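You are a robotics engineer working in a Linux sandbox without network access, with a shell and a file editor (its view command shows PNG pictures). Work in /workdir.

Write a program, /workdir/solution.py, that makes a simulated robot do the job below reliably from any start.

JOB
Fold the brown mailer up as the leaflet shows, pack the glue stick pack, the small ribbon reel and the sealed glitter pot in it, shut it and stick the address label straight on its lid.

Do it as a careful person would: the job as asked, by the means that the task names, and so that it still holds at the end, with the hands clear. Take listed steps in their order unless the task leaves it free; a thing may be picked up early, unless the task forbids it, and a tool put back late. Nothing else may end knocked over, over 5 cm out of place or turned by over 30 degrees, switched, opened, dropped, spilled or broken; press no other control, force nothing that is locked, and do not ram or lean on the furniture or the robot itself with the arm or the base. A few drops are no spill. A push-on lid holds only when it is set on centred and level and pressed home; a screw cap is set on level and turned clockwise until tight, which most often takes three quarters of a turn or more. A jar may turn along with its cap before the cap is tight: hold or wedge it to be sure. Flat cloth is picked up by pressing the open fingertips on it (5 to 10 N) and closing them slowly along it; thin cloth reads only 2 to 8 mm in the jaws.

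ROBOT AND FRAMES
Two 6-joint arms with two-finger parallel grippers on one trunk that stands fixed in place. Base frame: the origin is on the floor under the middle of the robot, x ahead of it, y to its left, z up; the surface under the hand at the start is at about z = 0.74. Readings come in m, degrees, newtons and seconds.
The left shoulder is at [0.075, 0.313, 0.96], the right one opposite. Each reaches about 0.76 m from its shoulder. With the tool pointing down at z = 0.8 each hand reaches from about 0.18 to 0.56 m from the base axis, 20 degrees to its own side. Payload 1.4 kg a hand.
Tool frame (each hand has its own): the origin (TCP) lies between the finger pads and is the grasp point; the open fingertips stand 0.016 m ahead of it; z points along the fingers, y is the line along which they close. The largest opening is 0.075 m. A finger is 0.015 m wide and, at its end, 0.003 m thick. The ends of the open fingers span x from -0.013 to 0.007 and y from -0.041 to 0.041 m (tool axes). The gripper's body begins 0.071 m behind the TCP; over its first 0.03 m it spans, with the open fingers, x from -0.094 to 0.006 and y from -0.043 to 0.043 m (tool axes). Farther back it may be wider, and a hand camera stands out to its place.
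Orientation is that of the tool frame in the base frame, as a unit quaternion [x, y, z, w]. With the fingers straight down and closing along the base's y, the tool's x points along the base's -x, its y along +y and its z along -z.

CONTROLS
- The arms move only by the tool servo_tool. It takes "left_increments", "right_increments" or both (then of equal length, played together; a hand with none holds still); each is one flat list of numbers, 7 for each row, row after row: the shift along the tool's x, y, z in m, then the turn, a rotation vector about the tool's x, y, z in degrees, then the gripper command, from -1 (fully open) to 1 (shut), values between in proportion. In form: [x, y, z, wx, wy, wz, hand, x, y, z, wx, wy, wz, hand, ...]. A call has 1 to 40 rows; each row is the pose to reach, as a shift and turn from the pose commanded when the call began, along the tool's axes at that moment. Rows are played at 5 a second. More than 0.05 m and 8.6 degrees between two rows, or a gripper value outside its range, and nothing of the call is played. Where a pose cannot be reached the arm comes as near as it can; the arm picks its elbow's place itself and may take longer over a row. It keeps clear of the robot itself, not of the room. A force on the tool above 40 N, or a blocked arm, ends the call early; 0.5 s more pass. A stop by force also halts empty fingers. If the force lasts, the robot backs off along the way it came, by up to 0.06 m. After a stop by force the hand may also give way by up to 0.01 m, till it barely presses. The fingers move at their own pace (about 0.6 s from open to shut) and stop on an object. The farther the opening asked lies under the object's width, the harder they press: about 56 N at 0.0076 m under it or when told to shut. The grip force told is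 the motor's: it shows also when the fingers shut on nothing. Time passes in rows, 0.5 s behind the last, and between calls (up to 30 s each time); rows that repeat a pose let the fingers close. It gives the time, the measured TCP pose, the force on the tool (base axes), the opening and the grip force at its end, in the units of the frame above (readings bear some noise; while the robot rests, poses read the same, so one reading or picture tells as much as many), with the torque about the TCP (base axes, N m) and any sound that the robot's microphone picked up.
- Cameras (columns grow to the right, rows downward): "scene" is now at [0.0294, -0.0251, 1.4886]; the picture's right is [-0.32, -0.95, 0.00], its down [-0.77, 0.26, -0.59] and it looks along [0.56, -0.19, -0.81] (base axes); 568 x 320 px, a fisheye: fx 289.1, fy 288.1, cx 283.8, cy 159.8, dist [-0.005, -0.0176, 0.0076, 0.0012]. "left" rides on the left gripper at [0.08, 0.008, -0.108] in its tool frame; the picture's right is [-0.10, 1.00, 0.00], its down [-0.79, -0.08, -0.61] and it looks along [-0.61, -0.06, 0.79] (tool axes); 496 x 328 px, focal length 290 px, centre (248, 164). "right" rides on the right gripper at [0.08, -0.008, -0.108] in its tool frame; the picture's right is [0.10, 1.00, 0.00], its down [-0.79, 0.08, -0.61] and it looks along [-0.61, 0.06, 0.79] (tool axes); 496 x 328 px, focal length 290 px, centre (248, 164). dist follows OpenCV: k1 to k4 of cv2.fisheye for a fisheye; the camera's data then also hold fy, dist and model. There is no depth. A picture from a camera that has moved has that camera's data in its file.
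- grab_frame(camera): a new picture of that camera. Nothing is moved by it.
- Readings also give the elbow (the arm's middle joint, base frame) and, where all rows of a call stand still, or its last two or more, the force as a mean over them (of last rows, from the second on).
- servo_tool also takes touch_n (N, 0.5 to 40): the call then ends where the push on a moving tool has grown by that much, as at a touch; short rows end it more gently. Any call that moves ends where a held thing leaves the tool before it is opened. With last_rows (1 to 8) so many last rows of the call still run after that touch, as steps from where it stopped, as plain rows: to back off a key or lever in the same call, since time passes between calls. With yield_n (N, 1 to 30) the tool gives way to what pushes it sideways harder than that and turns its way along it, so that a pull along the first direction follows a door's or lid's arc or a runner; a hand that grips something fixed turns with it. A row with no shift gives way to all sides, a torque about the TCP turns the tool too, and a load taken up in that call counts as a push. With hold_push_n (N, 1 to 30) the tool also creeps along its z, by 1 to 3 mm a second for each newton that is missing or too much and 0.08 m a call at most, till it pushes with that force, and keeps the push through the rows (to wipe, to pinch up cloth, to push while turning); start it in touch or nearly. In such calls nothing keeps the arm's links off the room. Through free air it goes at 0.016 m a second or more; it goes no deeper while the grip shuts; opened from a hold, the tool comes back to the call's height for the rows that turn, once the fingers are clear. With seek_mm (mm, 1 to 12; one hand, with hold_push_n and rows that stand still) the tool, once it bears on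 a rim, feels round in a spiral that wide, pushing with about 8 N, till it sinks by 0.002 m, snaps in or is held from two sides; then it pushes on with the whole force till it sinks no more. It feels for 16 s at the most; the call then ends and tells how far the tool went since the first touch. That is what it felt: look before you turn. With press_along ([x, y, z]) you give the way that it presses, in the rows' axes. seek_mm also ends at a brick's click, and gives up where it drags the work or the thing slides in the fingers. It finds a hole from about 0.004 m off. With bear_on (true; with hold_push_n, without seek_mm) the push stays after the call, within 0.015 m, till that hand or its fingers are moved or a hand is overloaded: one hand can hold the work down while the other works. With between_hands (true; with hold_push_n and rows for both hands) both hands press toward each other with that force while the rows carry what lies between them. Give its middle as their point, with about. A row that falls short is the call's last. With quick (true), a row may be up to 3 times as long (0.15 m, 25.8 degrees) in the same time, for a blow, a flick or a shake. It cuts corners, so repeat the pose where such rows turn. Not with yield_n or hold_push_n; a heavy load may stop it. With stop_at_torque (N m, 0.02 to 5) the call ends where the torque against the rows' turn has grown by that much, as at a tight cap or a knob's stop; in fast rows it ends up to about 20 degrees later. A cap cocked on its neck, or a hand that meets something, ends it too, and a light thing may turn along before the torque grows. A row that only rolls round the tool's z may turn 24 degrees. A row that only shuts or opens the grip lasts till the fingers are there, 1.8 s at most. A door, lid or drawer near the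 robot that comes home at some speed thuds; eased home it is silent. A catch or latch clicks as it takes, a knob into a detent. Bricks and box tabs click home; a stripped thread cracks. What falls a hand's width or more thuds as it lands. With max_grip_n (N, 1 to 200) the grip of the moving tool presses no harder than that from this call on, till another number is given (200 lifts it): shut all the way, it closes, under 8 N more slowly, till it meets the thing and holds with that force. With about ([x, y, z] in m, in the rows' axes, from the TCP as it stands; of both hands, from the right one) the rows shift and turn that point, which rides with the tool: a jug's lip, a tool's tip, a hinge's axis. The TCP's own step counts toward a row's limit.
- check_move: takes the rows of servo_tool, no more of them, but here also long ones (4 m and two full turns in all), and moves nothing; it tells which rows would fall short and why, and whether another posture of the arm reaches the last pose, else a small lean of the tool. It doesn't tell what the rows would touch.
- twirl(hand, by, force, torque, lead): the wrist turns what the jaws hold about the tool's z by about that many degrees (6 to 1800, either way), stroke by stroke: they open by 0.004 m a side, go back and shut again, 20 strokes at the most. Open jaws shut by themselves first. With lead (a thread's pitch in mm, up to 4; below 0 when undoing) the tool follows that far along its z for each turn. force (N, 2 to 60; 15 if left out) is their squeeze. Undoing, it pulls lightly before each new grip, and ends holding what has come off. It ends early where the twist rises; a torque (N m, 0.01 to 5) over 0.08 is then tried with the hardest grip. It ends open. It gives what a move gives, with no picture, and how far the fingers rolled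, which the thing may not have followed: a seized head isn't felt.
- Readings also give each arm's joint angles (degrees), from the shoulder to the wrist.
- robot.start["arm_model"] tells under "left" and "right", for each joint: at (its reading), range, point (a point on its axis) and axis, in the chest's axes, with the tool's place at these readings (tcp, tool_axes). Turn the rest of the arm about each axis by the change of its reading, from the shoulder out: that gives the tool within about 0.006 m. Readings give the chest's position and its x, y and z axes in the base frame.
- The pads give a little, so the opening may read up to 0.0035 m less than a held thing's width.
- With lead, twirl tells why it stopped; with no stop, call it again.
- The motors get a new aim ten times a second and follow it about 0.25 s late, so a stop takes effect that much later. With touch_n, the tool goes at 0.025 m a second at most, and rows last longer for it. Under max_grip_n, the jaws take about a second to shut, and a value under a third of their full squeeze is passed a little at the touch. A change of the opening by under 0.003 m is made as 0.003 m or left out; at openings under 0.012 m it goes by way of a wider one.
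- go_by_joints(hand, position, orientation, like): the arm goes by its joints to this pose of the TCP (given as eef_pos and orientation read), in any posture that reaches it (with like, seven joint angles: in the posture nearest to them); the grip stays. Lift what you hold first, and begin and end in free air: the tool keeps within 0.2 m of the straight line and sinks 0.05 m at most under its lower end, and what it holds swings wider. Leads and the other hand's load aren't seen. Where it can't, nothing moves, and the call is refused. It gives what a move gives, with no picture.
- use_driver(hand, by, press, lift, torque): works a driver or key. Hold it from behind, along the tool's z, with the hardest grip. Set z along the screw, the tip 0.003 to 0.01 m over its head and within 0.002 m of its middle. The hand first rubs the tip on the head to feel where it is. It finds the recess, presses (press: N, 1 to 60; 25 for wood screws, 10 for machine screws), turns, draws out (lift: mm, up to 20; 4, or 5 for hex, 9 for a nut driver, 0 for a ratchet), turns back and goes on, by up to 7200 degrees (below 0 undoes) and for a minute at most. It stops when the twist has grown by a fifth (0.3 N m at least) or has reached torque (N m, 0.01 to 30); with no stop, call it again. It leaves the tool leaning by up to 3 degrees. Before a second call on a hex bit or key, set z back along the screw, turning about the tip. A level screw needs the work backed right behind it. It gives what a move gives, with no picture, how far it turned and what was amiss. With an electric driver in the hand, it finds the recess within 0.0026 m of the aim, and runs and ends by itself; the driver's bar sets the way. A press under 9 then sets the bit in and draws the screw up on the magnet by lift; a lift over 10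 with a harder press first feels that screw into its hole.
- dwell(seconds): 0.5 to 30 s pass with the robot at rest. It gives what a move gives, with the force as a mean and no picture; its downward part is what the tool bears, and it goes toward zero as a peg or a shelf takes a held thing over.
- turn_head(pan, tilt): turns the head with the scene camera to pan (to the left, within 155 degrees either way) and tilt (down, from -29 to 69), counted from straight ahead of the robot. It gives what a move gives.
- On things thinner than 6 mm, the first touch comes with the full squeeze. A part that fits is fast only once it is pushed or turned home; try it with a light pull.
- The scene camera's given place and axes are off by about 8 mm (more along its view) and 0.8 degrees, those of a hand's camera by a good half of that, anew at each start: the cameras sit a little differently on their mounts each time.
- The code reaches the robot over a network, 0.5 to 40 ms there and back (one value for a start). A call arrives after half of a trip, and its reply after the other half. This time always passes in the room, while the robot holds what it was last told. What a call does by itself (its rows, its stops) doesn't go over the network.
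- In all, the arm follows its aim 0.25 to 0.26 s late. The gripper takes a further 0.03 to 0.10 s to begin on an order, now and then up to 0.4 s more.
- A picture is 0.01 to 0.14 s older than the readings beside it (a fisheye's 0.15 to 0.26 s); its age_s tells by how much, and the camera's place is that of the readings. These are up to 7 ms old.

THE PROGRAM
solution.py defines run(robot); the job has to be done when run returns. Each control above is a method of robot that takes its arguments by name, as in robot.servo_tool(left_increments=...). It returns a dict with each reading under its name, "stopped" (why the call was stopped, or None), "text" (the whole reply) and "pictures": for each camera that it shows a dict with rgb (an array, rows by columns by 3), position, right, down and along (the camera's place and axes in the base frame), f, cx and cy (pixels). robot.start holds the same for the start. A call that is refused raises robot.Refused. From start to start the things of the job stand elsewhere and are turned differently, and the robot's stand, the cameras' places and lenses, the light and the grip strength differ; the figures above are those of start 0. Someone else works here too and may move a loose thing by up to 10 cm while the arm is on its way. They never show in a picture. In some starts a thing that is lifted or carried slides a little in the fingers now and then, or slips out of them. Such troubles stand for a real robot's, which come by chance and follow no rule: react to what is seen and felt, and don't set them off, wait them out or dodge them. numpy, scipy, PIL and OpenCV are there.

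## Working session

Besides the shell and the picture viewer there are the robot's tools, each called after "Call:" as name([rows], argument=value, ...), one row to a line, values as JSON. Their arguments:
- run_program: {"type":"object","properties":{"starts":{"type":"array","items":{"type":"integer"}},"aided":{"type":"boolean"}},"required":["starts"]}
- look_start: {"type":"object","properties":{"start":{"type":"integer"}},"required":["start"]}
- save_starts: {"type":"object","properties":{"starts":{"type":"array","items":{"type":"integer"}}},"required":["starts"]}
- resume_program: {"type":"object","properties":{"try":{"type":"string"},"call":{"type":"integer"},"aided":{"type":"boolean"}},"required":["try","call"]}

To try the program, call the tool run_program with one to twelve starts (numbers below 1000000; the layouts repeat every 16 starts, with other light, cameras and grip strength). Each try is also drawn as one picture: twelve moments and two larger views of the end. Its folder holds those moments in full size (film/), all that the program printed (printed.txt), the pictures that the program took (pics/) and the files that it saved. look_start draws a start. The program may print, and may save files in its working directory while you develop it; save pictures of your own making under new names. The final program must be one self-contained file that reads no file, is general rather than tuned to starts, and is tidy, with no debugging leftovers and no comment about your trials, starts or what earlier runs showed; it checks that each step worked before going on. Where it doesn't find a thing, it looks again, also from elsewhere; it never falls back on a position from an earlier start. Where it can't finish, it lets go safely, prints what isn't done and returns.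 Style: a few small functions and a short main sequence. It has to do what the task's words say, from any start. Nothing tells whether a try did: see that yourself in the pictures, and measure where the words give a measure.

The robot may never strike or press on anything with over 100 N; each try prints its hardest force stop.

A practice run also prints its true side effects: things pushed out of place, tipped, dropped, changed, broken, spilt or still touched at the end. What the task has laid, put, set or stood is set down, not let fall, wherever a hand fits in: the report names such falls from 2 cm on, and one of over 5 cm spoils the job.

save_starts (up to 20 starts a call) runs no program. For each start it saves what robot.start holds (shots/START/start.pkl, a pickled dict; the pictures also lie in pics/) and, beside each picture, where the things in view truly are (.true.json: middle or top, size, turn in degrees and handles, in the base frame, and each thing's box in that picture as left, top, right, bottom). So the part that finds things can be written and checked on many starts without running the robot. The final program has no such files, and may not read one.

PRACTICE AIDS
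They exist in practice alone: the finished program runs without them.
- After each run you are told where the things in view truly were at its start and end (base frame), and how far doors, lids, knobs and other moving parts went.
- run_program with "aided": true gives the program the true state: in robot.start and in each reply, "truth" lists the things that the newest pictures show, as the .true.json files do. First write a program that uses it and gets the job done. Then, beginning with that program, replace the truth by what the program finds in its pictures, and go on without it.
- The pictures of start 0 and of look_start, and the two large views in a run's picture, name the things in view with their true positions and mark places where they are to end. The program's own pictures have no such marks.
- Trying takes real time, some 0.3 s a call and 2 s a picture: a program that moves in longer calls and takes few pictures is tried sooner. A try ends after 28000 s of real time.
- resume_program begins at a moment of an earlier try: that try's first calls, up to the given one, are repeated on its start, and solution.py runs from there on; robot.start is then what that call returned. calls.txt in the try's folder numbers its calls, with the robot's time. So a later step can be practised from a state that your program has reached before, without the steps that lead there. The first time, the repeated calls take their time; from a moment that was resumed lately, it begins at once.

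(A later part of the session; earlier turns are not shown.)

```bash
cd /workdir && ls . src dev && cat mk.sh && wc -l src/*.py dev/*.py
```

```text
.:
dev
mk.sh
pics
runs
shots
solution.py
src
start0
v

dev:
base0.py
box.py
cal1.py
cal2.py
cal24.pkl
cal3.py
cal4.py
cam.py
core.py
debug.py
e1.py
e10.py
e11.py
e12.py
e13.py
e14.py
e15.py
e16.py
e17.py
e18.py
e19.py
e2.py
e20.py
e3.py
e4.py
e5.py
e6.py
e7.py
e8.py
e9.py
edges.py
exp.py
fit_arms.py
fit_arms2.py
fit_arms3.py
fit_trunk.py
fric.py
hand.py
lib.py
mont.py
p1.py
plan.py
plot.py
prim.py
prim2.py
r1.py
r2.py
r3.py
r4.py
rect.py
t1.py
t2.py
t3.py
t4.py
trunkpts.pkl
vis0.py

src:
10_geometry.py
20_arm.py
30_mailer.py
40_vision.py
50_rig.py
60_shift.py
70_fold.py
#!/bin/bash
cd /workdir; cat src/[1-8]*.py dev/debug.py "$@" > solution.py; python3 -c "import ast;ast.parse(open('solution.py').read())"
    85 src/10_geometry.py
    69 src/20_arm.py
    97 src/30_mailer.py
   214 src/40_vision.py
   206 src/50_rig.py
   113 src/60_shift.py
   100 src/70_fold.py
    33 dev/base0.py
    38 dev/box.py
    14 dev/cal1.py
    32 dev/cal2.py
    17 dev/cal3.py
    20 dev/cal4.py
    10 dev/cam.py
    59 dev/core.py
    67 dev/debug.py
    12 dev/e1.py
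    32 dev/e10.py
    31 dev/e11.py
    37 dev/e12.py
    32 dev/e13.py
    52 dev/e14.py
    27 dev/e15.py
    33 dev/e16.py
    38 dev/e17.py
    42 dev/e18.py
    25 dev/e19.py
    28 dev/e2.py
    22 dev/e20.py
    25 dev/e3.py
    26 dev/e4.py
    27 dev/e5.py
    21 dev/e6.py
    31 dev/e7.py
    37 dev/e8.py
    40 dev/e9.py
    16 dev/edges.py
    82 dev/exp.py
    46 dev/fit_arms.py
    18 dev/fit_arms2.py
    15 dev/fit_arms3.py
     9 dev/fit_trunk.py
    19 dev/fric.py
    29 dev/hand.py
    24 dev/lib.py
    17 dev/mont.py
    18 dev/p1.py
    42 dev/plan.py
    25 dev/plot.py
    25 dev/prim.py
    18 dev/prim2.py
     9 dev/r1.py
    22 dev/r2.py
     7 dev/r3.py
    18 dev/r4.py
    12 dev/rect.py
    17 dev/t1.py
    21 dev/t2.py
    24 dev/t3.py
    21 dev/t4.py
    45 dev/vis0.py
  2391 total
```

```bash
cd /workdir && cat src/10_geometry.py src/20_arm.py src/30_mailer.py
```

```text
"""Fold the mailer, pack the three items, shut it and stick the address label on its lid.

Lengths are in metres and angles in degrees. The mailer's own axes are u (to its right), v (from the
front wall to the lid) and w (up). Its pose, its crease angles and the errors of both arms and of all
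cameras are estimated together by fitting a model of the blank to the edges seen in the pictures.
"""
from collections import namedtuple

import cv2
import numpy as np
from scipy.ndimage import map_coordinates, uniform_filter1d
from scipy.spatial.transform import Rotation

TABLE = 0.74
SIDE = {'left': 1, 'right': -1}
OTHER = {'left': 'right', 'right': 'left'}
X, Y, Z = np.eye(3)
DOWN = np.diag([-1., 1, -1])


class Trouble(Exception):
    """A step did not go as planned."""


# ---------------------------------------------------------------- geometry

def sind(a):
    return np.sin(np.radians(a))


def cosd(a):
    return np.cos(np.radians(a))


def wrap(a):
    return (a + 180) % 360 - 180


def unit(v):
    return v / (np.linalg.norm(v, axis=-1, keepdims=True) + 1e-12)


def spin(vector):
    return cv2.Rodrigues(np.radians(np.asarray(vector, float)))[0]


def spin_between(A, B):
    return Rotation.from_matrix(A.T @ B).as_rotvec(degrees=True)


def frame(z, x):
    z = unit(z)
    x = unit(x - z * (z @ x))
    return np.column_stack([x, np.cross(z, x), z])


def shifts(axes):
    """Twists (velocity of the origin, rate of turn) of unit shifts along these axes."""
    return np.hstack([axes, 0 * axes])


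def turns(axes, points):
    """Twists of turns by one degree about these axes through these points."""
    return np.radians(np.hstack([np.cross(points, axes), axes]))


def camera_of(picture):
    return np.array(picture['position']), np.column_stack([picture['right'], picture['down'], picture['along']])


def project(picture, camera, points):
    """Pixels of points in the base frame."""
    d = (points - camera[0]) @ camera[1]
    centre = [picture['cx'], picture['cy']]
    if picture.get('model') != 'fisheye':
        return d[..., :2] / np.maximum(d[..., 2:], 1e-3) * picture['f'] + centre
    r = np.hypot(d[..., :1], d[..., 1:2]) + 1e-9
    a = np.arctan2(r, d[..., 2:])
    a = a * (1 + sum(k * a ** (2 * i + 2) for i, k in enumerate(picture['dist'])))
    return d[..., :2] * a / r * [picture['f'], picture['fy']] + centre


def sample(image, pixels):
    return map_coordinates(image, [pixels[..., 1], pixels[..., 0]], order=1, cval=np.nan)


# ---------------------------------------------------------------- the arms

LIMITS = np.array([[-148, 173], [-88, 118], [2, 175], [-88, 88], [2, 178], [-118, 118]], float)
STIFFNESS = np.array([80, 80, 80, 11, 11, 11.])  # N m per radian
TIP = 0.016                                      # the fingertips stand this far ahead of the TCP


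def shoulder(hand):
    return np.array([0.06, 0.3 * SIDE[hand], 0.96])


def joints(hand, tip, R):
    """Joint angles for a pose of the fingertips, and how many degrees they stay within their limits."""
    s = SIDE[hand]
    wrist = tip - R @ [0.044, 0, 0.1663 + TIP] - shoulder(hand)
    swing = np.degrees(np.arctan2(wrist[1], wrist[0]))
    pitch, yaw, roll = Rotation.from_matrix(spin(-swing * Z) @ R @ DOWN).as_euler('YXZ', degrees=True)
    r, h = np.hypot(*wrist[:2]) - 0.02 + 0.074 * sind(pitch), wrist[2] + 0.074 * cosd(pitch)
    a, b, d = 0.264, 0.2522, np.hypot(r, h)
    bend, rise = np.degrees(np.arccos(np.clip([(d * d - a * a - b * b) / (2 * a * b), (d * d + a * a - b * b) / (2 * a * d)], -1, 1)))
    upper, elbow = np.degrees(np.arctan2(r, h)) - rise, bend + 13.76
    q = np.array([-s * swing, upper, elbow, 180 + pitch - upper - elbow, 90 + s * yaw, s * roll])
    return q, min(*(q - LIMITS[:, 0]), *(LIMITS[:, 1] - q), 1000 * (a + b - d) - 2)


def forward(hand, q):
    """The pose of the fingertips for joint angles, and each joint's axis and a point on it."""
    s = SIDE[hand]
    links = [(shoulder(hand), -s * Z, 0), ([0.02, 0, 0], Y, 0), ([0, 0, 0.264], Y, 90),
             ([0.245, 0, 0.06], Y, 90), ([0, 0, -0.074], s * X, 90), ([0, 0, 0], s * Z, 0)]
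    p, R, axes, points = np.zeros(3), np.eye(3), [], []
    for (offset, axis, zero), angle in zip(links, q):
        p = p + R @ offset
        axes.append(R @ axis)
        points.append(p)
        R = R @ spin(axis * (angle - zero))
    return p + R @ [-0.044, 0, -0.1663 - TIP], R @ DOWN, np.array(axes), np.array(points)


def as_it_is(hand, errors, tip, R):
    """The true pose for a pose that is read, and the twists of the errors: shift, tilt, joint offsets."""
    tilt, base = spin([*errors[3:5], 0]), shoulder(hand)
    tip, R, axes, points = forward(hand, joints(hand, tip, R)[0] + errors[5:11])
    moved = (np.vstack([tip, base, base, points]) - base) @ tilt.T + base + errors[:3]
    return moved[0], tilt @ R, np.vstack([shifts(np.eye(3)), turns(np.vstack([X, Y, axes @ tilt.T]), moved[1:])])


def command_for(hand, errors, tip, R, force):
    """The joint angles to command for the soft arm to be at a true pose and exert a force there."""
    tilt, base = spin([*errors[3:5], 0]), shoulder(hand)
    tip = tilt.T @ (tip - errors[:3] - base) + base
    q, margin = joints(hand, tip, tilt.T @ R)
    axes, points = forward(hand, q)[2:]
    q = q - errors[5:11] + np.degrees(np.cross(axes, tip - points) @ force / STIFFNESS)
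    return q, min(margin + 5, *(q - LIMITS[:, 0]), *(LIMITS[:, 1] - q), q[2] - 16)



def arm_balls(hand, tip, R, opening):
    """Balls (x, y, z, radius) that fill the fingers, the gripper with its camera, and the arm."""
    finger = [(-2, 2, -4, 6), (-6, 3, -14, 9), (-5, 6, -28, 11), (-20, 5, -28, 11), (-9, 10, -48, 16), (-34, 10, -48, 16),
              (-12, 14, -70, 19), (-38, 14, -70, 19), (-62, 14, -70, 19)]
    body = [(x, y, -102, 22) for x in (-12, -44, -76) for y in (-25, 25)] + [(-44, 0, -140, 36), (40, 0, -150, 20), (88, 0, -141, 26)]
    balls = np.array([(x, s * (y + 500 * opening), z, r) for s in (-1, 1) for x, y, z, r in finger] + body) / 1000
    balls[:, :3] = tip + balls[:, :3] @ R.T
    points = forward(hand, joints(hand, tip, R)[0])[3]
    links = np.vstack([np.linspace(a, b, 6) for a, b in zip(points[1:4], points[2:5])])
    return np.vstack([balls, np.c_[links, np.full(len(links), 0.05)]])

# ---------------------------------------------------------------- the mailer

Panel = namedtuple('Panel', 'parent crease way outline')
HALF_CARD = 0.0015


def mailer_panels():
    """Each panel's parent, a point of its crease, the way it points and its outline, all as it lies flat."""
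    middle = {
        'base': (None, 0, 0, [(88.5, -51.5), (88.5, 51.5)]),
        'front': ('base', -51.5, -1, [(0, -94), (8.5, -98.5), (11, -104.5), (85, -104.5), (85, -51.5)]),
        'back': ('base', 51.5, 1, [(85, 51.5), (85, 104.5)]),
        'lid': ('back', 104.5, 1, [(77, 104.5), (77, 204)]),
        'flap': ('lid', 204, 1, [(73, 204), (73, 233), (70, 241), (64, 248), (54, 252)])}
    ear = [(85, 53), (131, 53), (131, 86.5), (106, 101), (85, 101.5)]
    sides = {
        'front ear': ('front', 85, [(u, -v) for u, v in ear[::-1]]),
        'back ear': ('back', 85, ear),
        'outer': ('base', 88.5, [(88.5, -52), (141.5, -52), (141.5, 52), (88.5, 52)]),
        'top': ('outer', 141.5, [(141.5, -48.3), (148, -48.3), (148, 48.3), (141.5, 48.3)]),
        'inner': ('top', 148, [(148, -48.3), (197, -45.7), (197, 45.7), (148, 48.3)]),
        'wing': ('lid', 77, [(77, 106.5), (88, 109), (100, 118), (112, 133), (121.5, 150), (121.5, 181), (77, 201)])}
    panels = {name: (parent, (0, v), (0, way), half + [(-a, b) for a, b in half[::-1] if a])
              for name, (parent, v, way, half) in middle.items()}
    for hand, s in SIDE.items():
        for name, (parent, u, outline) in sides.items():
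            panels[f'{hand} {name}'] = (f'{hand} {parent}' if parent in sides else parent, (-s * u, 0), (-s, 0),
                                        [(-s * a, b) for a, b in outline[::-s]])
    return {name: Panel(parent, np.r_[crease, 1.5] / 1000, np.r_[way, 0.], np.array([(u, v, 1.5) for u, v in outline]) / 1000)
            for name, (parent, crease, way, outline) in panels.items()}


PANELS = mailer_panels()
NAMES = list(PANELS)
CREASES = NAMES[1:]


def carries(crease, name):
    return name is not None and (name == crease or carries(crease, PANELS[name].parent))


def panel_map():
    """Which panel covers each square millimetre of the flat blank; -1 for none."""
    cells = np.full((600, 600), -1, np.int16)
    for k, panel in enumerate(PANELS.values()):
        cv2.fillPoly(cells, [np.int32(np.round(panel.outline[:, :2] * 1000 + 300))], k)
    return cells


def panel_at(flat):
    cell = np.int32(np.clip(np.round(flat[..., :2] * 1000 + 300), 0, 599))
    return PANEL_MAP[cell[..., 1], cell[..., 0]]


def rim_points(spacing=0.007):
    """Points along all panel outlines: the panel, the place, the outward direction and whether the card is cut there."""
    found = []
    for k, panel in enumerate(PANELS.values()):
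        for a, b in zip(panel.outline, np.roll(panel.outline, -1, 0)):
            count = int(np.linalg.norm(b - a) / spacing) + 1
            for t in (np.arange(count) + 0.5) / count:
                point, out = a + t * (b - a), np.cross(unit(b - a), Z)
                beyond = panel_at(point + 0.002 * out)
                found.append((k, point, out, beyond < 0 or NAMES[beyond] != panel.parent and PANELS[NAMES[beyond]].parent != NAMES[k]))
    return [np.array(column) for column in zip(*found)]


PANEL_MAP = panel_map()
RIM_PANEL, RIM_POINT, RIM_OUT, RIM_CUT = rim_points()
RIM_CARRIED = np.array([[carries(crease, name) for crease in CREASES] for name in NAMES])[RIM_PANEL]


def fold(pose, angles):
    """Each panel's turn and shift from flat to base coordinates, and the twists of x, y, yaw and all creases."""
    placed = {'base': (spin(pose[2] * Z), np.array([*pose[:2], TABLE]))}
    axes, points = [Z], [placed['base'][1]]
    for name, angle in zip(CREASES, angles):
        panel = PANELS[name]
        R, t = placed[panel.parent]
        axis = np.array([panel.way[1], -panel.way[0], 0])
        bent = R @ spin(axis * angle)
        axes.append(R @ axis)
        points.append(t + R @ panel.crease)
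        placed[name] = bent, points[-1] - bent @ panel.crease
    R, t = map(np.array, zip(*placed.values()))
    return R, t, np.vstack([shifts(np.array([X, Y])), turns(np.array(axes), np.array(points))])


def first_hit(R, t, eye, points):
    """The panel that the ray from the eye through each point meets first; -1 for none."""
    start = np.einsum('kji,kj->ki', R, eye - t)[:, None]
    rays = (points - eye) @ R
    reach = (HALF_CARD * (1 + np.sign(start[..., 2] - HALF_CARD)) - start[..., 2]) / (rays[..., 2] + 1e-12)
    met = (panel_at(start + reach[..., None] * rays) == np.arange(len(R))[:, None]) & (reach > 0)
    return np.where(met.any(0), np.where(met, reach, np.inf).argmin(0), -1)
```

```bash
cd /workdir && cat src/40_vision.py src/50_rig.py
```

```text
# ---------------------------------------------------------------- fitting the model to pictures

ARM = {'left': slice(0, 11), 'right': slice(11, 22)}
MOUNT = {'left': slice(22, 28), 'right': slice(28, 34), 'scene': slice(34, 40)}
JITTER, POSE, ANGLES = slice(40, 46), slice(46, 49), slice(49, 49 + len(CREASES))
ARM_SPREAD = [.01, .006, .004, .7, .7, 1, 1, 1, 3, 2, 2]
ARM_DRIFT = [.0005] * 3 + [0, 0, .05, .05, .05, .15, .15, .15]
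MOUNT_SPREAD = {'left': [.003] * 3 + [.4] * 3, 'right': [.003] * 3 + [.4] * 3, 'scene': [.006] * 3 + [.6] * 3}
JITTER_SPREAD = {'left': [.001] * 3 + [.25] * 3, 'right': [.001] * 3 + [.25] * 3, 'scene': [.0003] * 3 + [.03] * 3}

View = namedtuple('View', 'name picture poses openings brown light')


def make_view(name, picture, poses, openings):
    rgb = cv2.GaussianBlur(np.float32(picture['rgb']), (0, 0), 0.6)
    return View(name, picture, poses, openings, rgb[..., 0] - rgb[..., 2], rgb.mean(2))


def true_camera(state, view):
    """The camera's true place and axes, and how each entry of the state moves it."""
    place, axes = camera_of(view.picture)
    twists = np.zeros((len(state), 6))
    if view.name in SIDE:
        tip, R = view.poses[view.name]
        true_tip, true_R, twists[ARM[view.name]] = as_it_is(view.name, state[ARM[view.name]], tip, R)
        place, axes = true_tip + true_R @ R.T @ (place - tip), true_R @ R.T @ axes
    twists[MOUNT[view.name]] = twists[JITTER] = np.vstack([shifts(axes.T), turns(axes.T, place)])
    error = state[MOUNT[view.name]] + state[JITTER]
    return (place + axes @ error[:3], axes @ spin(error[3:])), twists


def behind_arms(state, view, eye, points):
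    """Which points an arm hides from the eye."""
    balls = np.vstack([arm_balls(hand, *as_it_is(hand, state[ARM[hand]], *view.poses[hand])[:2], view.openings[hand])
                       for hand in SIDE])
    balls = balls[np.linalg.norm(balls[:, :3] - eye, axis=1) > 0.08]
    rays, centres = points - eye, balls[:, :3] - eye
    along = np.clip(unit(rays) @ centres.T, 0, np.linalg.norm(rays, axis=1)[:, None])
    misses = (centres ** 2).sum(1) + along ** 2 - 2 * along * (unit(rays) @ centres.T)
    return (misses < (balls[:, 3] + 0.003) ** 2).any(1)


def visible_edges(state, view, chosen=slice(None)):
    """The rim points that should show as edges, their places, a pixel's step outward there, and their Jacobian."""
    camera, camera_twists = true_camera(state, view)
    eye, index = camera[0], np.arange(len(RIM_PANEL))[chosen]
    R, t, twists = fold(state[POSE], state[ANGLES])
    Q, panel = R[RIM_PANEL[index]], RIM_PANEL[index]
    points = np.einsum('nij,nj->ni', Q, RIM_POINT[index]) + t[panel]
    out, face = np.einsum('nij,nj->ni', Q, RIM_OUT[index]), Q[:, :, 2]
    face = face * np.sign(((eye - points) * face).sum(1))[:, None]
    points = points + HALF_CARD * face
    rays, pixel = unit(points - eye), np.linalg.norm(points - eye, axis=1)[:, None] / view.picture['f']
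    normal = unit(np.cross(np.cross(face, out), rays))
    normal *= np.sign((normal * out).sum(1))[:, None]
    step = normal * pixel
    cut_shows = RIM_CUT[index] & (-2 * HALF_CARD * (face * normal).sum(1) > 0.8 * pixel[:, 0])
    shows = (first_hit(R, t, eye, points - 2 * step - 0.0005 * out) == panel) & ((points - eye) @ camera[1][:, 2] > 0.04)
    beyond = first_hit(R, t, eye, points + 2 * step + 0.001 * normal)
    shows &= ((beyond < 0) | cut_shows & (beyond != panel)) & ~behind_arms(state, view, eye, points)
    wrench = np.hstack([normal, np.cross(points, normal)]) / pixel
    J = -wrench @ camera_twists.T
    J[:, POSE.start:] = wrench @ twists.T * np.hstack([np.ones((len(index), 3)), RIM_CARRIED[index]])
    pixels = project(view.picture, camera, points)
    shows &= ((pixels > 3) & (pixels < np.array(view.brown.shape[::-1]) - 4)).all(1)
    steps = project(view.picture, camera, points + step) - pixels
    return index[shows], pixels[shows], steps[shows], J[shows]


def edge_offsets(view, pixels, steps, reach):
    """How many pixels farther out the card ends than expected; nan where it doesn't end within reach."""
    offsets = np.arange(-np.ceil(np.max(reach, initial=1)) - 1, np.ceil(np.max(reach, initial=1)) + 1.1, 0.5)
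    brown = sample(view.brown, pixels[:, None] + offsets[:, None] * steps[:, None])
    fall, offsets = np.nan_to_num(brown[:, :-3] - brown[:, 3:]), offsets[:-3] + 0.75
    peak = (fall[:, 1:-1] >= fall[:, :-2]) & (fall[:, 1:-1] >= fall[:, 2:]) & (fall > 0.15 * (np.abs(brown[:, :-3]) + 15))[:, 1:-1]
    worth = peak * fall[:, 1:-1] * (1 - (offsets[1:-1] / np.reshape(reach, (-1, 1)) / 1.2) ** 2)
    best, rows = worth.argmax(1) + 1, np.arange(len(pixels))
    a, b, c = (fall[rows, best + k] for k in (-1, 0, 1))
    return np.where(worth.max(1) > 0, offsets[best] + 0.25 * (a - c) / (a - 2 * b + c - 1e-6), np.nan)


def support(state, view, chosen=slice(None)):
    """The rim points that should show, and for each how well it lies on an edge (0 to 1)."""
    index, pixels, steps, _ = visible_edges(state, view, chosen)
    return index, np.nan_to_num(np.exp(-(edge_offsets(view, pixels, steps, 3) / 1.5) ** 2))


def refine(mean, covariance, view, state, narrowings=(1, .7, .5, .35, .2, .1, .05, 0)):
    """One picture's update of a Kalman filter, iterated from this state."""
    prior, spread = np.linalg.inv(covariance), covariance
    for narrowing in narrowings:
        _, pixels, steps, J = visible_edges(state, view)
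        reach = np.clip(2.5 * narrowing * np.sqrt((J @ covariance * J).sum(1)), 3, 40)
        offsets = edge_offsets(view, pixels, steps, reach)
        J, reach, offsets = (a[np.isfinite(offsets)] for a in (J, reach, offsets))
        change = 0 * state
        for _ in range(4):
            weights = 0.4 / (1 + ((offsets - J @ change) * 3 / reach) ** 2) ** 2 * 3 / reach
            spread = np.linalg.inv(prior + J.T * weights @ J)
            change = spread @ (J.T @ (weights * offsets) - prior @ (state - mean))
        state = state + change
    return state, (spread + spread.T) / 2


def scan_crease(state, view, crease, span):
    """The state with this crease at the angle, within the span, that fits the picture best."""
    k, trials = CREASES.index(crease), []
    for change in np.arange(-span, span + 1, 3.):
        trial = state.copy()
        trial[ANGLES.start + k] += change
        fits = support(trial, view, RIM_CARRIED[:, k])[1]
        trials.append(((fits - 0.2).sum() - (change / span) ** 2, trial))
    return max(trials, key=lambda trial: trial[0])[1]


def search_pose(state, view, yaws):
    """The state with the mailer at the place and the yaw where its outline matches the picture best."""
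    camera, cell, half = true_camera(state, view)[0], 0.004, 80
    xs, ys = np.arange(-0.12, 0.95, cell), np.arange(-0.7, 0.7, cell)
    table = np.stack(np.broadcast_arrays(xs[:, None], ys, TABLE), -1)
    brown = np.nan_to_num(sample(view.brown / (view.light + 20), project(view.picture, camera, table)))
    brown = np.float32(np.clip(brown - np.median(brown[100:200, 100:250]).clip(max=0.05), 0, 0.2))
    trials = []
    for yaw in yaws:
        R, t, _ = fold([*state[POSE][:2], yaw], state[ANGLES])
        shape = np.zeros((2 * half + 1,) * 2, np.uint8)
        for panel, Q, shift in zip(PANELS.values(), R, t):
            rays = panel.outline @ Q.T + shift - camera[0]
            flat = camera[0][:2] + rays[:, :2] * (TABLE - camera[0][2]) / rays[:, 2:] - state[POSE][:2]
            cv2.fillPoly(shape, [np.int32(np.round(flat[:, ::-1] / cell + half))], 1)
        inside, around = shape - cv2.erode(shape, np.ones((7, 7))), cv2.dilate(shape, np.ones((7, 7))) - shape
        match = cv2.matchTemplate(brown, np.float32(inside / inside.sum() - around / around.sum()), cv2.TM_CCORR)
        i, j = np.unravel_index(match.argmax(), match.shape)
        trials.append((match[i, j], xs[i + half], ys[j + half], yaw))
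    state = state.copy()
    state[POSE] = max(trials)[1:]
    return state


def fingertip_pixels(light, expected):
    """Where the dark fingertips end near the expected pixels; nan if that isn't clear."""
    found = []
    for x, y in np.int32(expected):
        window = cv2.resize(light[y - 26:y + 34, x - 30:x + 30], None, fx=4, fy=4)
        labels = cv2.connectedComponents(np.uint8(window < (np.percentile(window[-30:], 15) + np.median(window[:24])) / 2))[1]
        ys, xs = np.nonzero(labels == np.bincount(labels[-1], minlength=2)[1:].argmax() + 1)
        top = ys.min(initial=len(labels))
        found.append([xs[ys < top + 6].mean() / 4 + x - 30.4, top / 4 + y - 26.5] if 0 < top < 210 else [np.nan] * 2)
    return np.array(found)


class Estimate:
    """All that is known of the arms' errors, the cameras' mounts and the mailer."""

    def __init__(self):
        spread = np.r_[ARM_SPREAD, ARM_SPREAD, *MOUNT_SPREAD.values(), np.ones(9), [0.5] * len(CREASES)]
        self.state, self.covariance = np.zeros(len(spread)), np.diag(spread ** 2)

    @property
    def pose(self):
        return self.state[POSE].copy()

    def angle(self, crease):
        return self.state[ANGLES][CREASES.index(crease)]

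    def spread(self, crease):
        return np.sqrt(self.covariance.diagonal()[ANGLES][CREASES.index(crease)])

    def doubt(self, entries, spread):
        self.covariance[entries, entries] += np.diag(np.square(spread))

    def reset(self, entries, values, spread):
        self.state[entries] = values
        self.covariance[entries, :] = self.covariance[:, entries] = 0
        self.doubt(entries, spread)

    def expect(self, crease, angle, spread=10):
        k = ANGLES.start + CREASES.index(crease)
        self.reset(slice(k, k + 1), angle, [spread])

    def take_in(self, view):
        """Fit the model to a picture. Tells whether it fitted; if not, the estimate stays as it was."""
        self.reset(JITTER, 0, JITTER_SPREAD[view.name])
        if view.name in SIDE:
            self.doubt(ARM[view.name], ARM_DRIFT)
        state, covariance = refine(self.state, self.covariance, view, self.state)
        doubtful = [crease for crease in CREASES if self.spread(crease) > 5]
        for crease in doubtful:
            state = scan_crease(state, view, crease, 3 * round(self.spread(crease)))
        if doubtful:
            state, covariance = refine(self.state, self.covariance, view, state, (.1, .05, 0, 0))
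        fits = support(state, view)[1]
        if len(fits) < 20 or fits.mean() < 0.5:
            return False
        self.state, self.covariance = state, covariance
        return True

    def take_in_fingertips(self, views):
        """Tie a hand's camera to its fingertips, from pictures with one opening and changing backgrounds."""
        view = views[-1]
        camera, twists = true_camera(self.state, view)
        tip, R, _ = as_it_is(view.name, self.state[ARM[view.name]], *view.poses[view.name])
        points = np.array([tip + R @ [0.005, s * (view.openings[view.name] / 2 + 0.0015), 0] for s in (-1, 1)])
        expected = project(view.picture, camera, points)
        missed = (fingertip_pixels(np.percentile([v.light for v in views], 75, axis=0), expected) - expected).ravel()
        J = np.zeros((4, len(self.state)))
        for k in range(len(self.state))[MOUNT[view.name]]:
            moved = points - 1e-3 * (twists[k, :3] + np.cross(twists[k, 3:], points))
            J[:, k] = 1e3 * (project(view.picture, camera, moved) - expected).ravel()
        J, missed = J[np.isfinite(missed)], missed[np.isfinite(missed)]
        gain = self.covariance @ J.T @ np.linalg.inv(J @ self.covariance @ J.T + np.eye(len(J)))
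        self.state, self.covariance = self.state + gain @ missed, self.covariance - gain @ J @ self.covariance


# ---------------------------------------------------------------- moving and looking

OPEN = 0.075
FRICTION = np.array([.2, .25, .25, .2, .3, .2])  # degrees by which each joint trails its command
FLEX = 0.00025                                   # metres per newton by which the links bend, unseen by the readings
Way = namedtuple('Way', 'tip R opening force step', defaults=(0., np.zeros(3), 0.04))


def raised(way, height):
    return Way(way.tip + height * Z, way.R, way.opening)


def touching(point, R, toward=-Z, force=0 * Z, step=0.015):
    """The way that puts the shut fingers' foremost corner, toward a direction, on this point."""
    x, y, _ = np.tanh(R.T @ toward / 0.1)
    return Way(point - R @ [0.0075 * x - 0.0025, 0.003 * y, 0], R, 0., force, step)


def leg(hand, start, end, count):
    """Poses from one set of joint angles to another, with the fingertips on a straight line if that is in reach."""
    poses = [forward(hand, q)[:2] for q in np.linspace(start, end, count + 1)]
    straight = [(tip, R) for tip, (_, R) in zip(np.linspace(poses[0][0], poses[-1][0], count + 1), poses)]
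    return straight if all(joints(hand, *pose)[1] > 1 for pose in straight[1:-1]) else poses


def too_far(poses, step):
    return any(np.linalg.norm(b[0] - a[0]) > step or np.linalg.norm(spin_between(a[1], b[1])) > 8 for a, b in zip(poses, poses[1:]))


class Rig:
    """The robot, moved in true coordinates, and what its pictures have told."""

    def __init__(self, robot):
        self.robot, self.reply, self.known = robot, robot.start, Estimate()
        self.lag = {hand: np.zeros(6) for hand in SIDE}
        self.aim = {hand: joints(hand, *self.read(hand))[0] for hand in SIDE}

    def read(self, hand):
        R = Rotation.from_quat(self.reply[f'{hand}_orientation']).as_matrix()
        return np.array(self.reply[f'{hand}_eef_pos']) + TIP * R[:, 2], R

    def pose(self, hand):
        return as_it_is(hand, self.known.state[ARM[hand]], *self.read(hand))[:2]

    def width(self, hand):
        return self.reply[f'{hand}_grip_width']

    def command(self, hand, way):
        return command_for(hand, self.known.state[ARM[hand]], way.tip + FLEX * way.force, way.R, way.force)

    def reaches(self, hand, ways, margin=3):
        return all(self.command(hand, way)[1] > margin for way in ways)

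    def settle(self, *hands):
        """Take the commanded pose from the readings, of hands that rest in free air."""
        for hand in hands:
            self.aim[hand] = joints(hand, *self.read(hand))[0] + self.lag[hand]

    def move(self, paths, **options):
        """Take one hand or both through equally many ways."""
        if not all(self.reaches(hand, ways, 0) for hand, ways in paths.items()):
            raise Trouble('a pose is out of reach')
        rows = {hand: [(*forward(hand, self.aim[hand])[:2], None)] for hand in paths}
        for ways in zip(*paths.values()):
            legs = {}
            for hand, way in zip(paths, ways):
                q = self.command(hand, way)[0]
                self.lag[hand] = np.clip(q - self.aim[hand] + 2 * self.lag[hand], -FRICTION, FRICTION)
                legs[hand], self.aim[hand] = (self.aim[hand], q + self.lag[hand]), q + self.lag[hand]
            count = 1
            while any(too_far(leg(hand, *legs[hand], count), way.step) for hand, way in zip(paths, ways)):
                count += 1
            for hand, way in zip(paths, ways):
                rows[hand] += [(*pose, way.opening) for pose in leg(hand, *legs[hand], count)[1:]]
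        for first in range(0, max(map(len, rows.values())) - 1, 40):
            self.play({hand: rows[hand][first:first + 41] for hand in paths}, options)

    def play(self, rows, options):
        increments = {}
        for hand, ((tip0, R0, _), *rest) in rows.items():
            increments[f'{hand}_increments'] = [
                float(value) for tip, R, opening in rest for value in
                (*(R0.T @ (tip - TIP * R[:, 2] - tip0) + TIP * Z), *spin_between(R0, R), 1 - 2 * opening / OPEN)]
        try:
            self.reply = self.robot.servo_tool(**increments, **options)
        except self.robot.Refused as refusal:
            self.settle(*rows)
            raise Trouble(f'a move was refused: {refusal}')
        if self.reply['stopped'] or 'out of reach' in self.reply['text']:
            self.lag = {hand: np.zeros(6) for hand in SIDE}
            self.settle(*SIDE)
            raise Trouble(f"a move ended early: {self.reply['stopped'] or 'out of reach'}")

    def arrive(self, paths):
        """A move that ends in free air."""
        self.move(paths)
        self.settle(*paths)

    def wait(self, seconds):
        self.reply = self.robot.dwell(seconds=seconds)

    def view(self, camera):
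        self.reply = {**self.reply, **self.robot.grab_frame(camera=camera)}
        return make_view(camera, self.reply['pictures'][camera], {hand: self.read(hand) for hand in SIDE},
                         {hand: self.width(hand) for hand in SIDE})

    def look(self, camera):
        return self.known.take_in(self.view(camera))

    def mailer(self):
        return Place(self.known.pose)


class Place:
    """The mailer's axes on the table."""

    def __init__(self, pose):
        self.origin, self.axes = np.array([*pose[:2], TABLE]), spin(pose[2] * Z)
        self.u, self.v = self.axes.T[:2]

    def at(self, u, v, w=0.):
        return self.origin + self.axes @ [u, v, w]

    def tool(self, lean_u, lean_v, camera):
        """A tool that leans toward +u and +v, with its camera toward a bearing counted from u."""
        return self.axes @ frame(-np.r_[np.tan(np.radians([lean_u, lean_v])), 1], np.array([cosd(camera), sind(camera), 0]))


def from_shoulder(hand, point, lean, sideways=0, roll=0):
    """A tool at this point that leans toward its shoulder and sideways; at no roll its camera is on the shoulder's side."""
    back = shoulder(hand) - point
    return Place([0, 0, np.degrees(np.arctan2(back[1], back[0]))]).tool(lean, sideways * SIDE[hand], roll * SIDE[hand])


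def come_down(rig, ways, height=0.09):
    """Bring hands to just above these ways."""
    rig.arrive({hand: [raised(way, height), raised(way, 0.012)] for hand, way in ways.items()})


def press(rig, hand, way, newtons):
    rig.move({hand: [way._replace(step=0.004), way._replace(force=-newtons * Z, step=0.012)]})


def let_go(rig, ways, height=0.09):
    rig.arrive({hand: [way._replace(force=0 * Z, step=0.02), raised(way, height)] for hand, way in ways.items()})


def park(rig, *hands, wide=False):
    """Lift these hands and take them to their own sides."""
    paths = {}
    for hand in hands:
        tip, R = rig.pose(hand)
        spot = np.array([0.22, 0.52 * SIDE[hand], 0.95] if wide else [0.25, 0.3 * SIDE[hand], 0.93])
        lifted = Way(tip + max(0, 0.87 - tip[2]) * Z, R, min(OPEN, rig.width(hand)))
        parked = Way(spot, from_shoulder(hand, spot, 0, 0, 45 if wide else 0), lifted.opening)
        paths[hand] = [lifted if rig.reaches(hand, [lifted]) else parked, parked]
    rig.arrive(paths)


def find_mailer(rig, yaws):
    """Search the table for the mailer, turned to one of these yaws."""
    for pan, tilt in (0, 62), (-12, 58), (12, 58):
        rig.reply = rig.robot.turn_head(pan=pan, tilt=tilt)
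        rig.wait(0.5)
        view = rig.view('scene')
        for _ in range(2):
            rig.known.reset(POSE, search_pose(rig.known.state, view, yaws)[POSE], (0.008, 0.008, 3))
        if rig.known.take_in(view):
            return view
    raise Trouble('the mailer is not to be seen')


def locate(rig, spread=(0.006, 0.006, 3)):
    """Fit the mailer anew in the scene camera's picture; search for it if it has been moved."""
    rig.known.doubt(POSE, spread)
    if not rig.look('scene'):
        park(rig, *SIDE)
        find_mailer(rig, rig.known.pose[2] + np.arange(-60, 61, 5))
    return rig.mailer()


def viewing_way(rig, hand, target, lean, sideways, roll):
    """A way from which the hand's camera sees the target, drawn toward the shoulder till it is in reach."""
    for nearer in np.arange(0, 0.3, 0.02):
        point = target + nearer * unit((shoulder(hand) - target) * [1, 1, 0])
        R = from_shoulder(hand, point, lean, sideways, roll)
        ray = R @ unit(np.array([-0.35, 0, 1]))
        way = Way(point + 0.1 * Z - 0.06 * ray * [1, 1, 0] / max(0.5, -ray[2]), R, OPEN)
        if rig.reaches(hand, [way], 8):
            return way
    raise Trouble('the mailer is out of reach')


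def calibrate(rig, hand):
    """Learn the arm's errors from pictures of the flat blank in several postures."""
    views = []
    for posture in (10, 0, 0), (30, 0, 95), (20, 30, 60), (20, -25, -60), (35, 0, -95):
        rig.arrive({hand: [viewing_way(rig, hand, rig.mailer().at(0, 0.04), *posture)]})
        views.append(rig.view(hand))
        if not rig.known.take_in(views[-1]):
            park(rig, hand)
            locate(rig)
    rig.known.take_in_fingertips(views)
    park(rig, hand)
```

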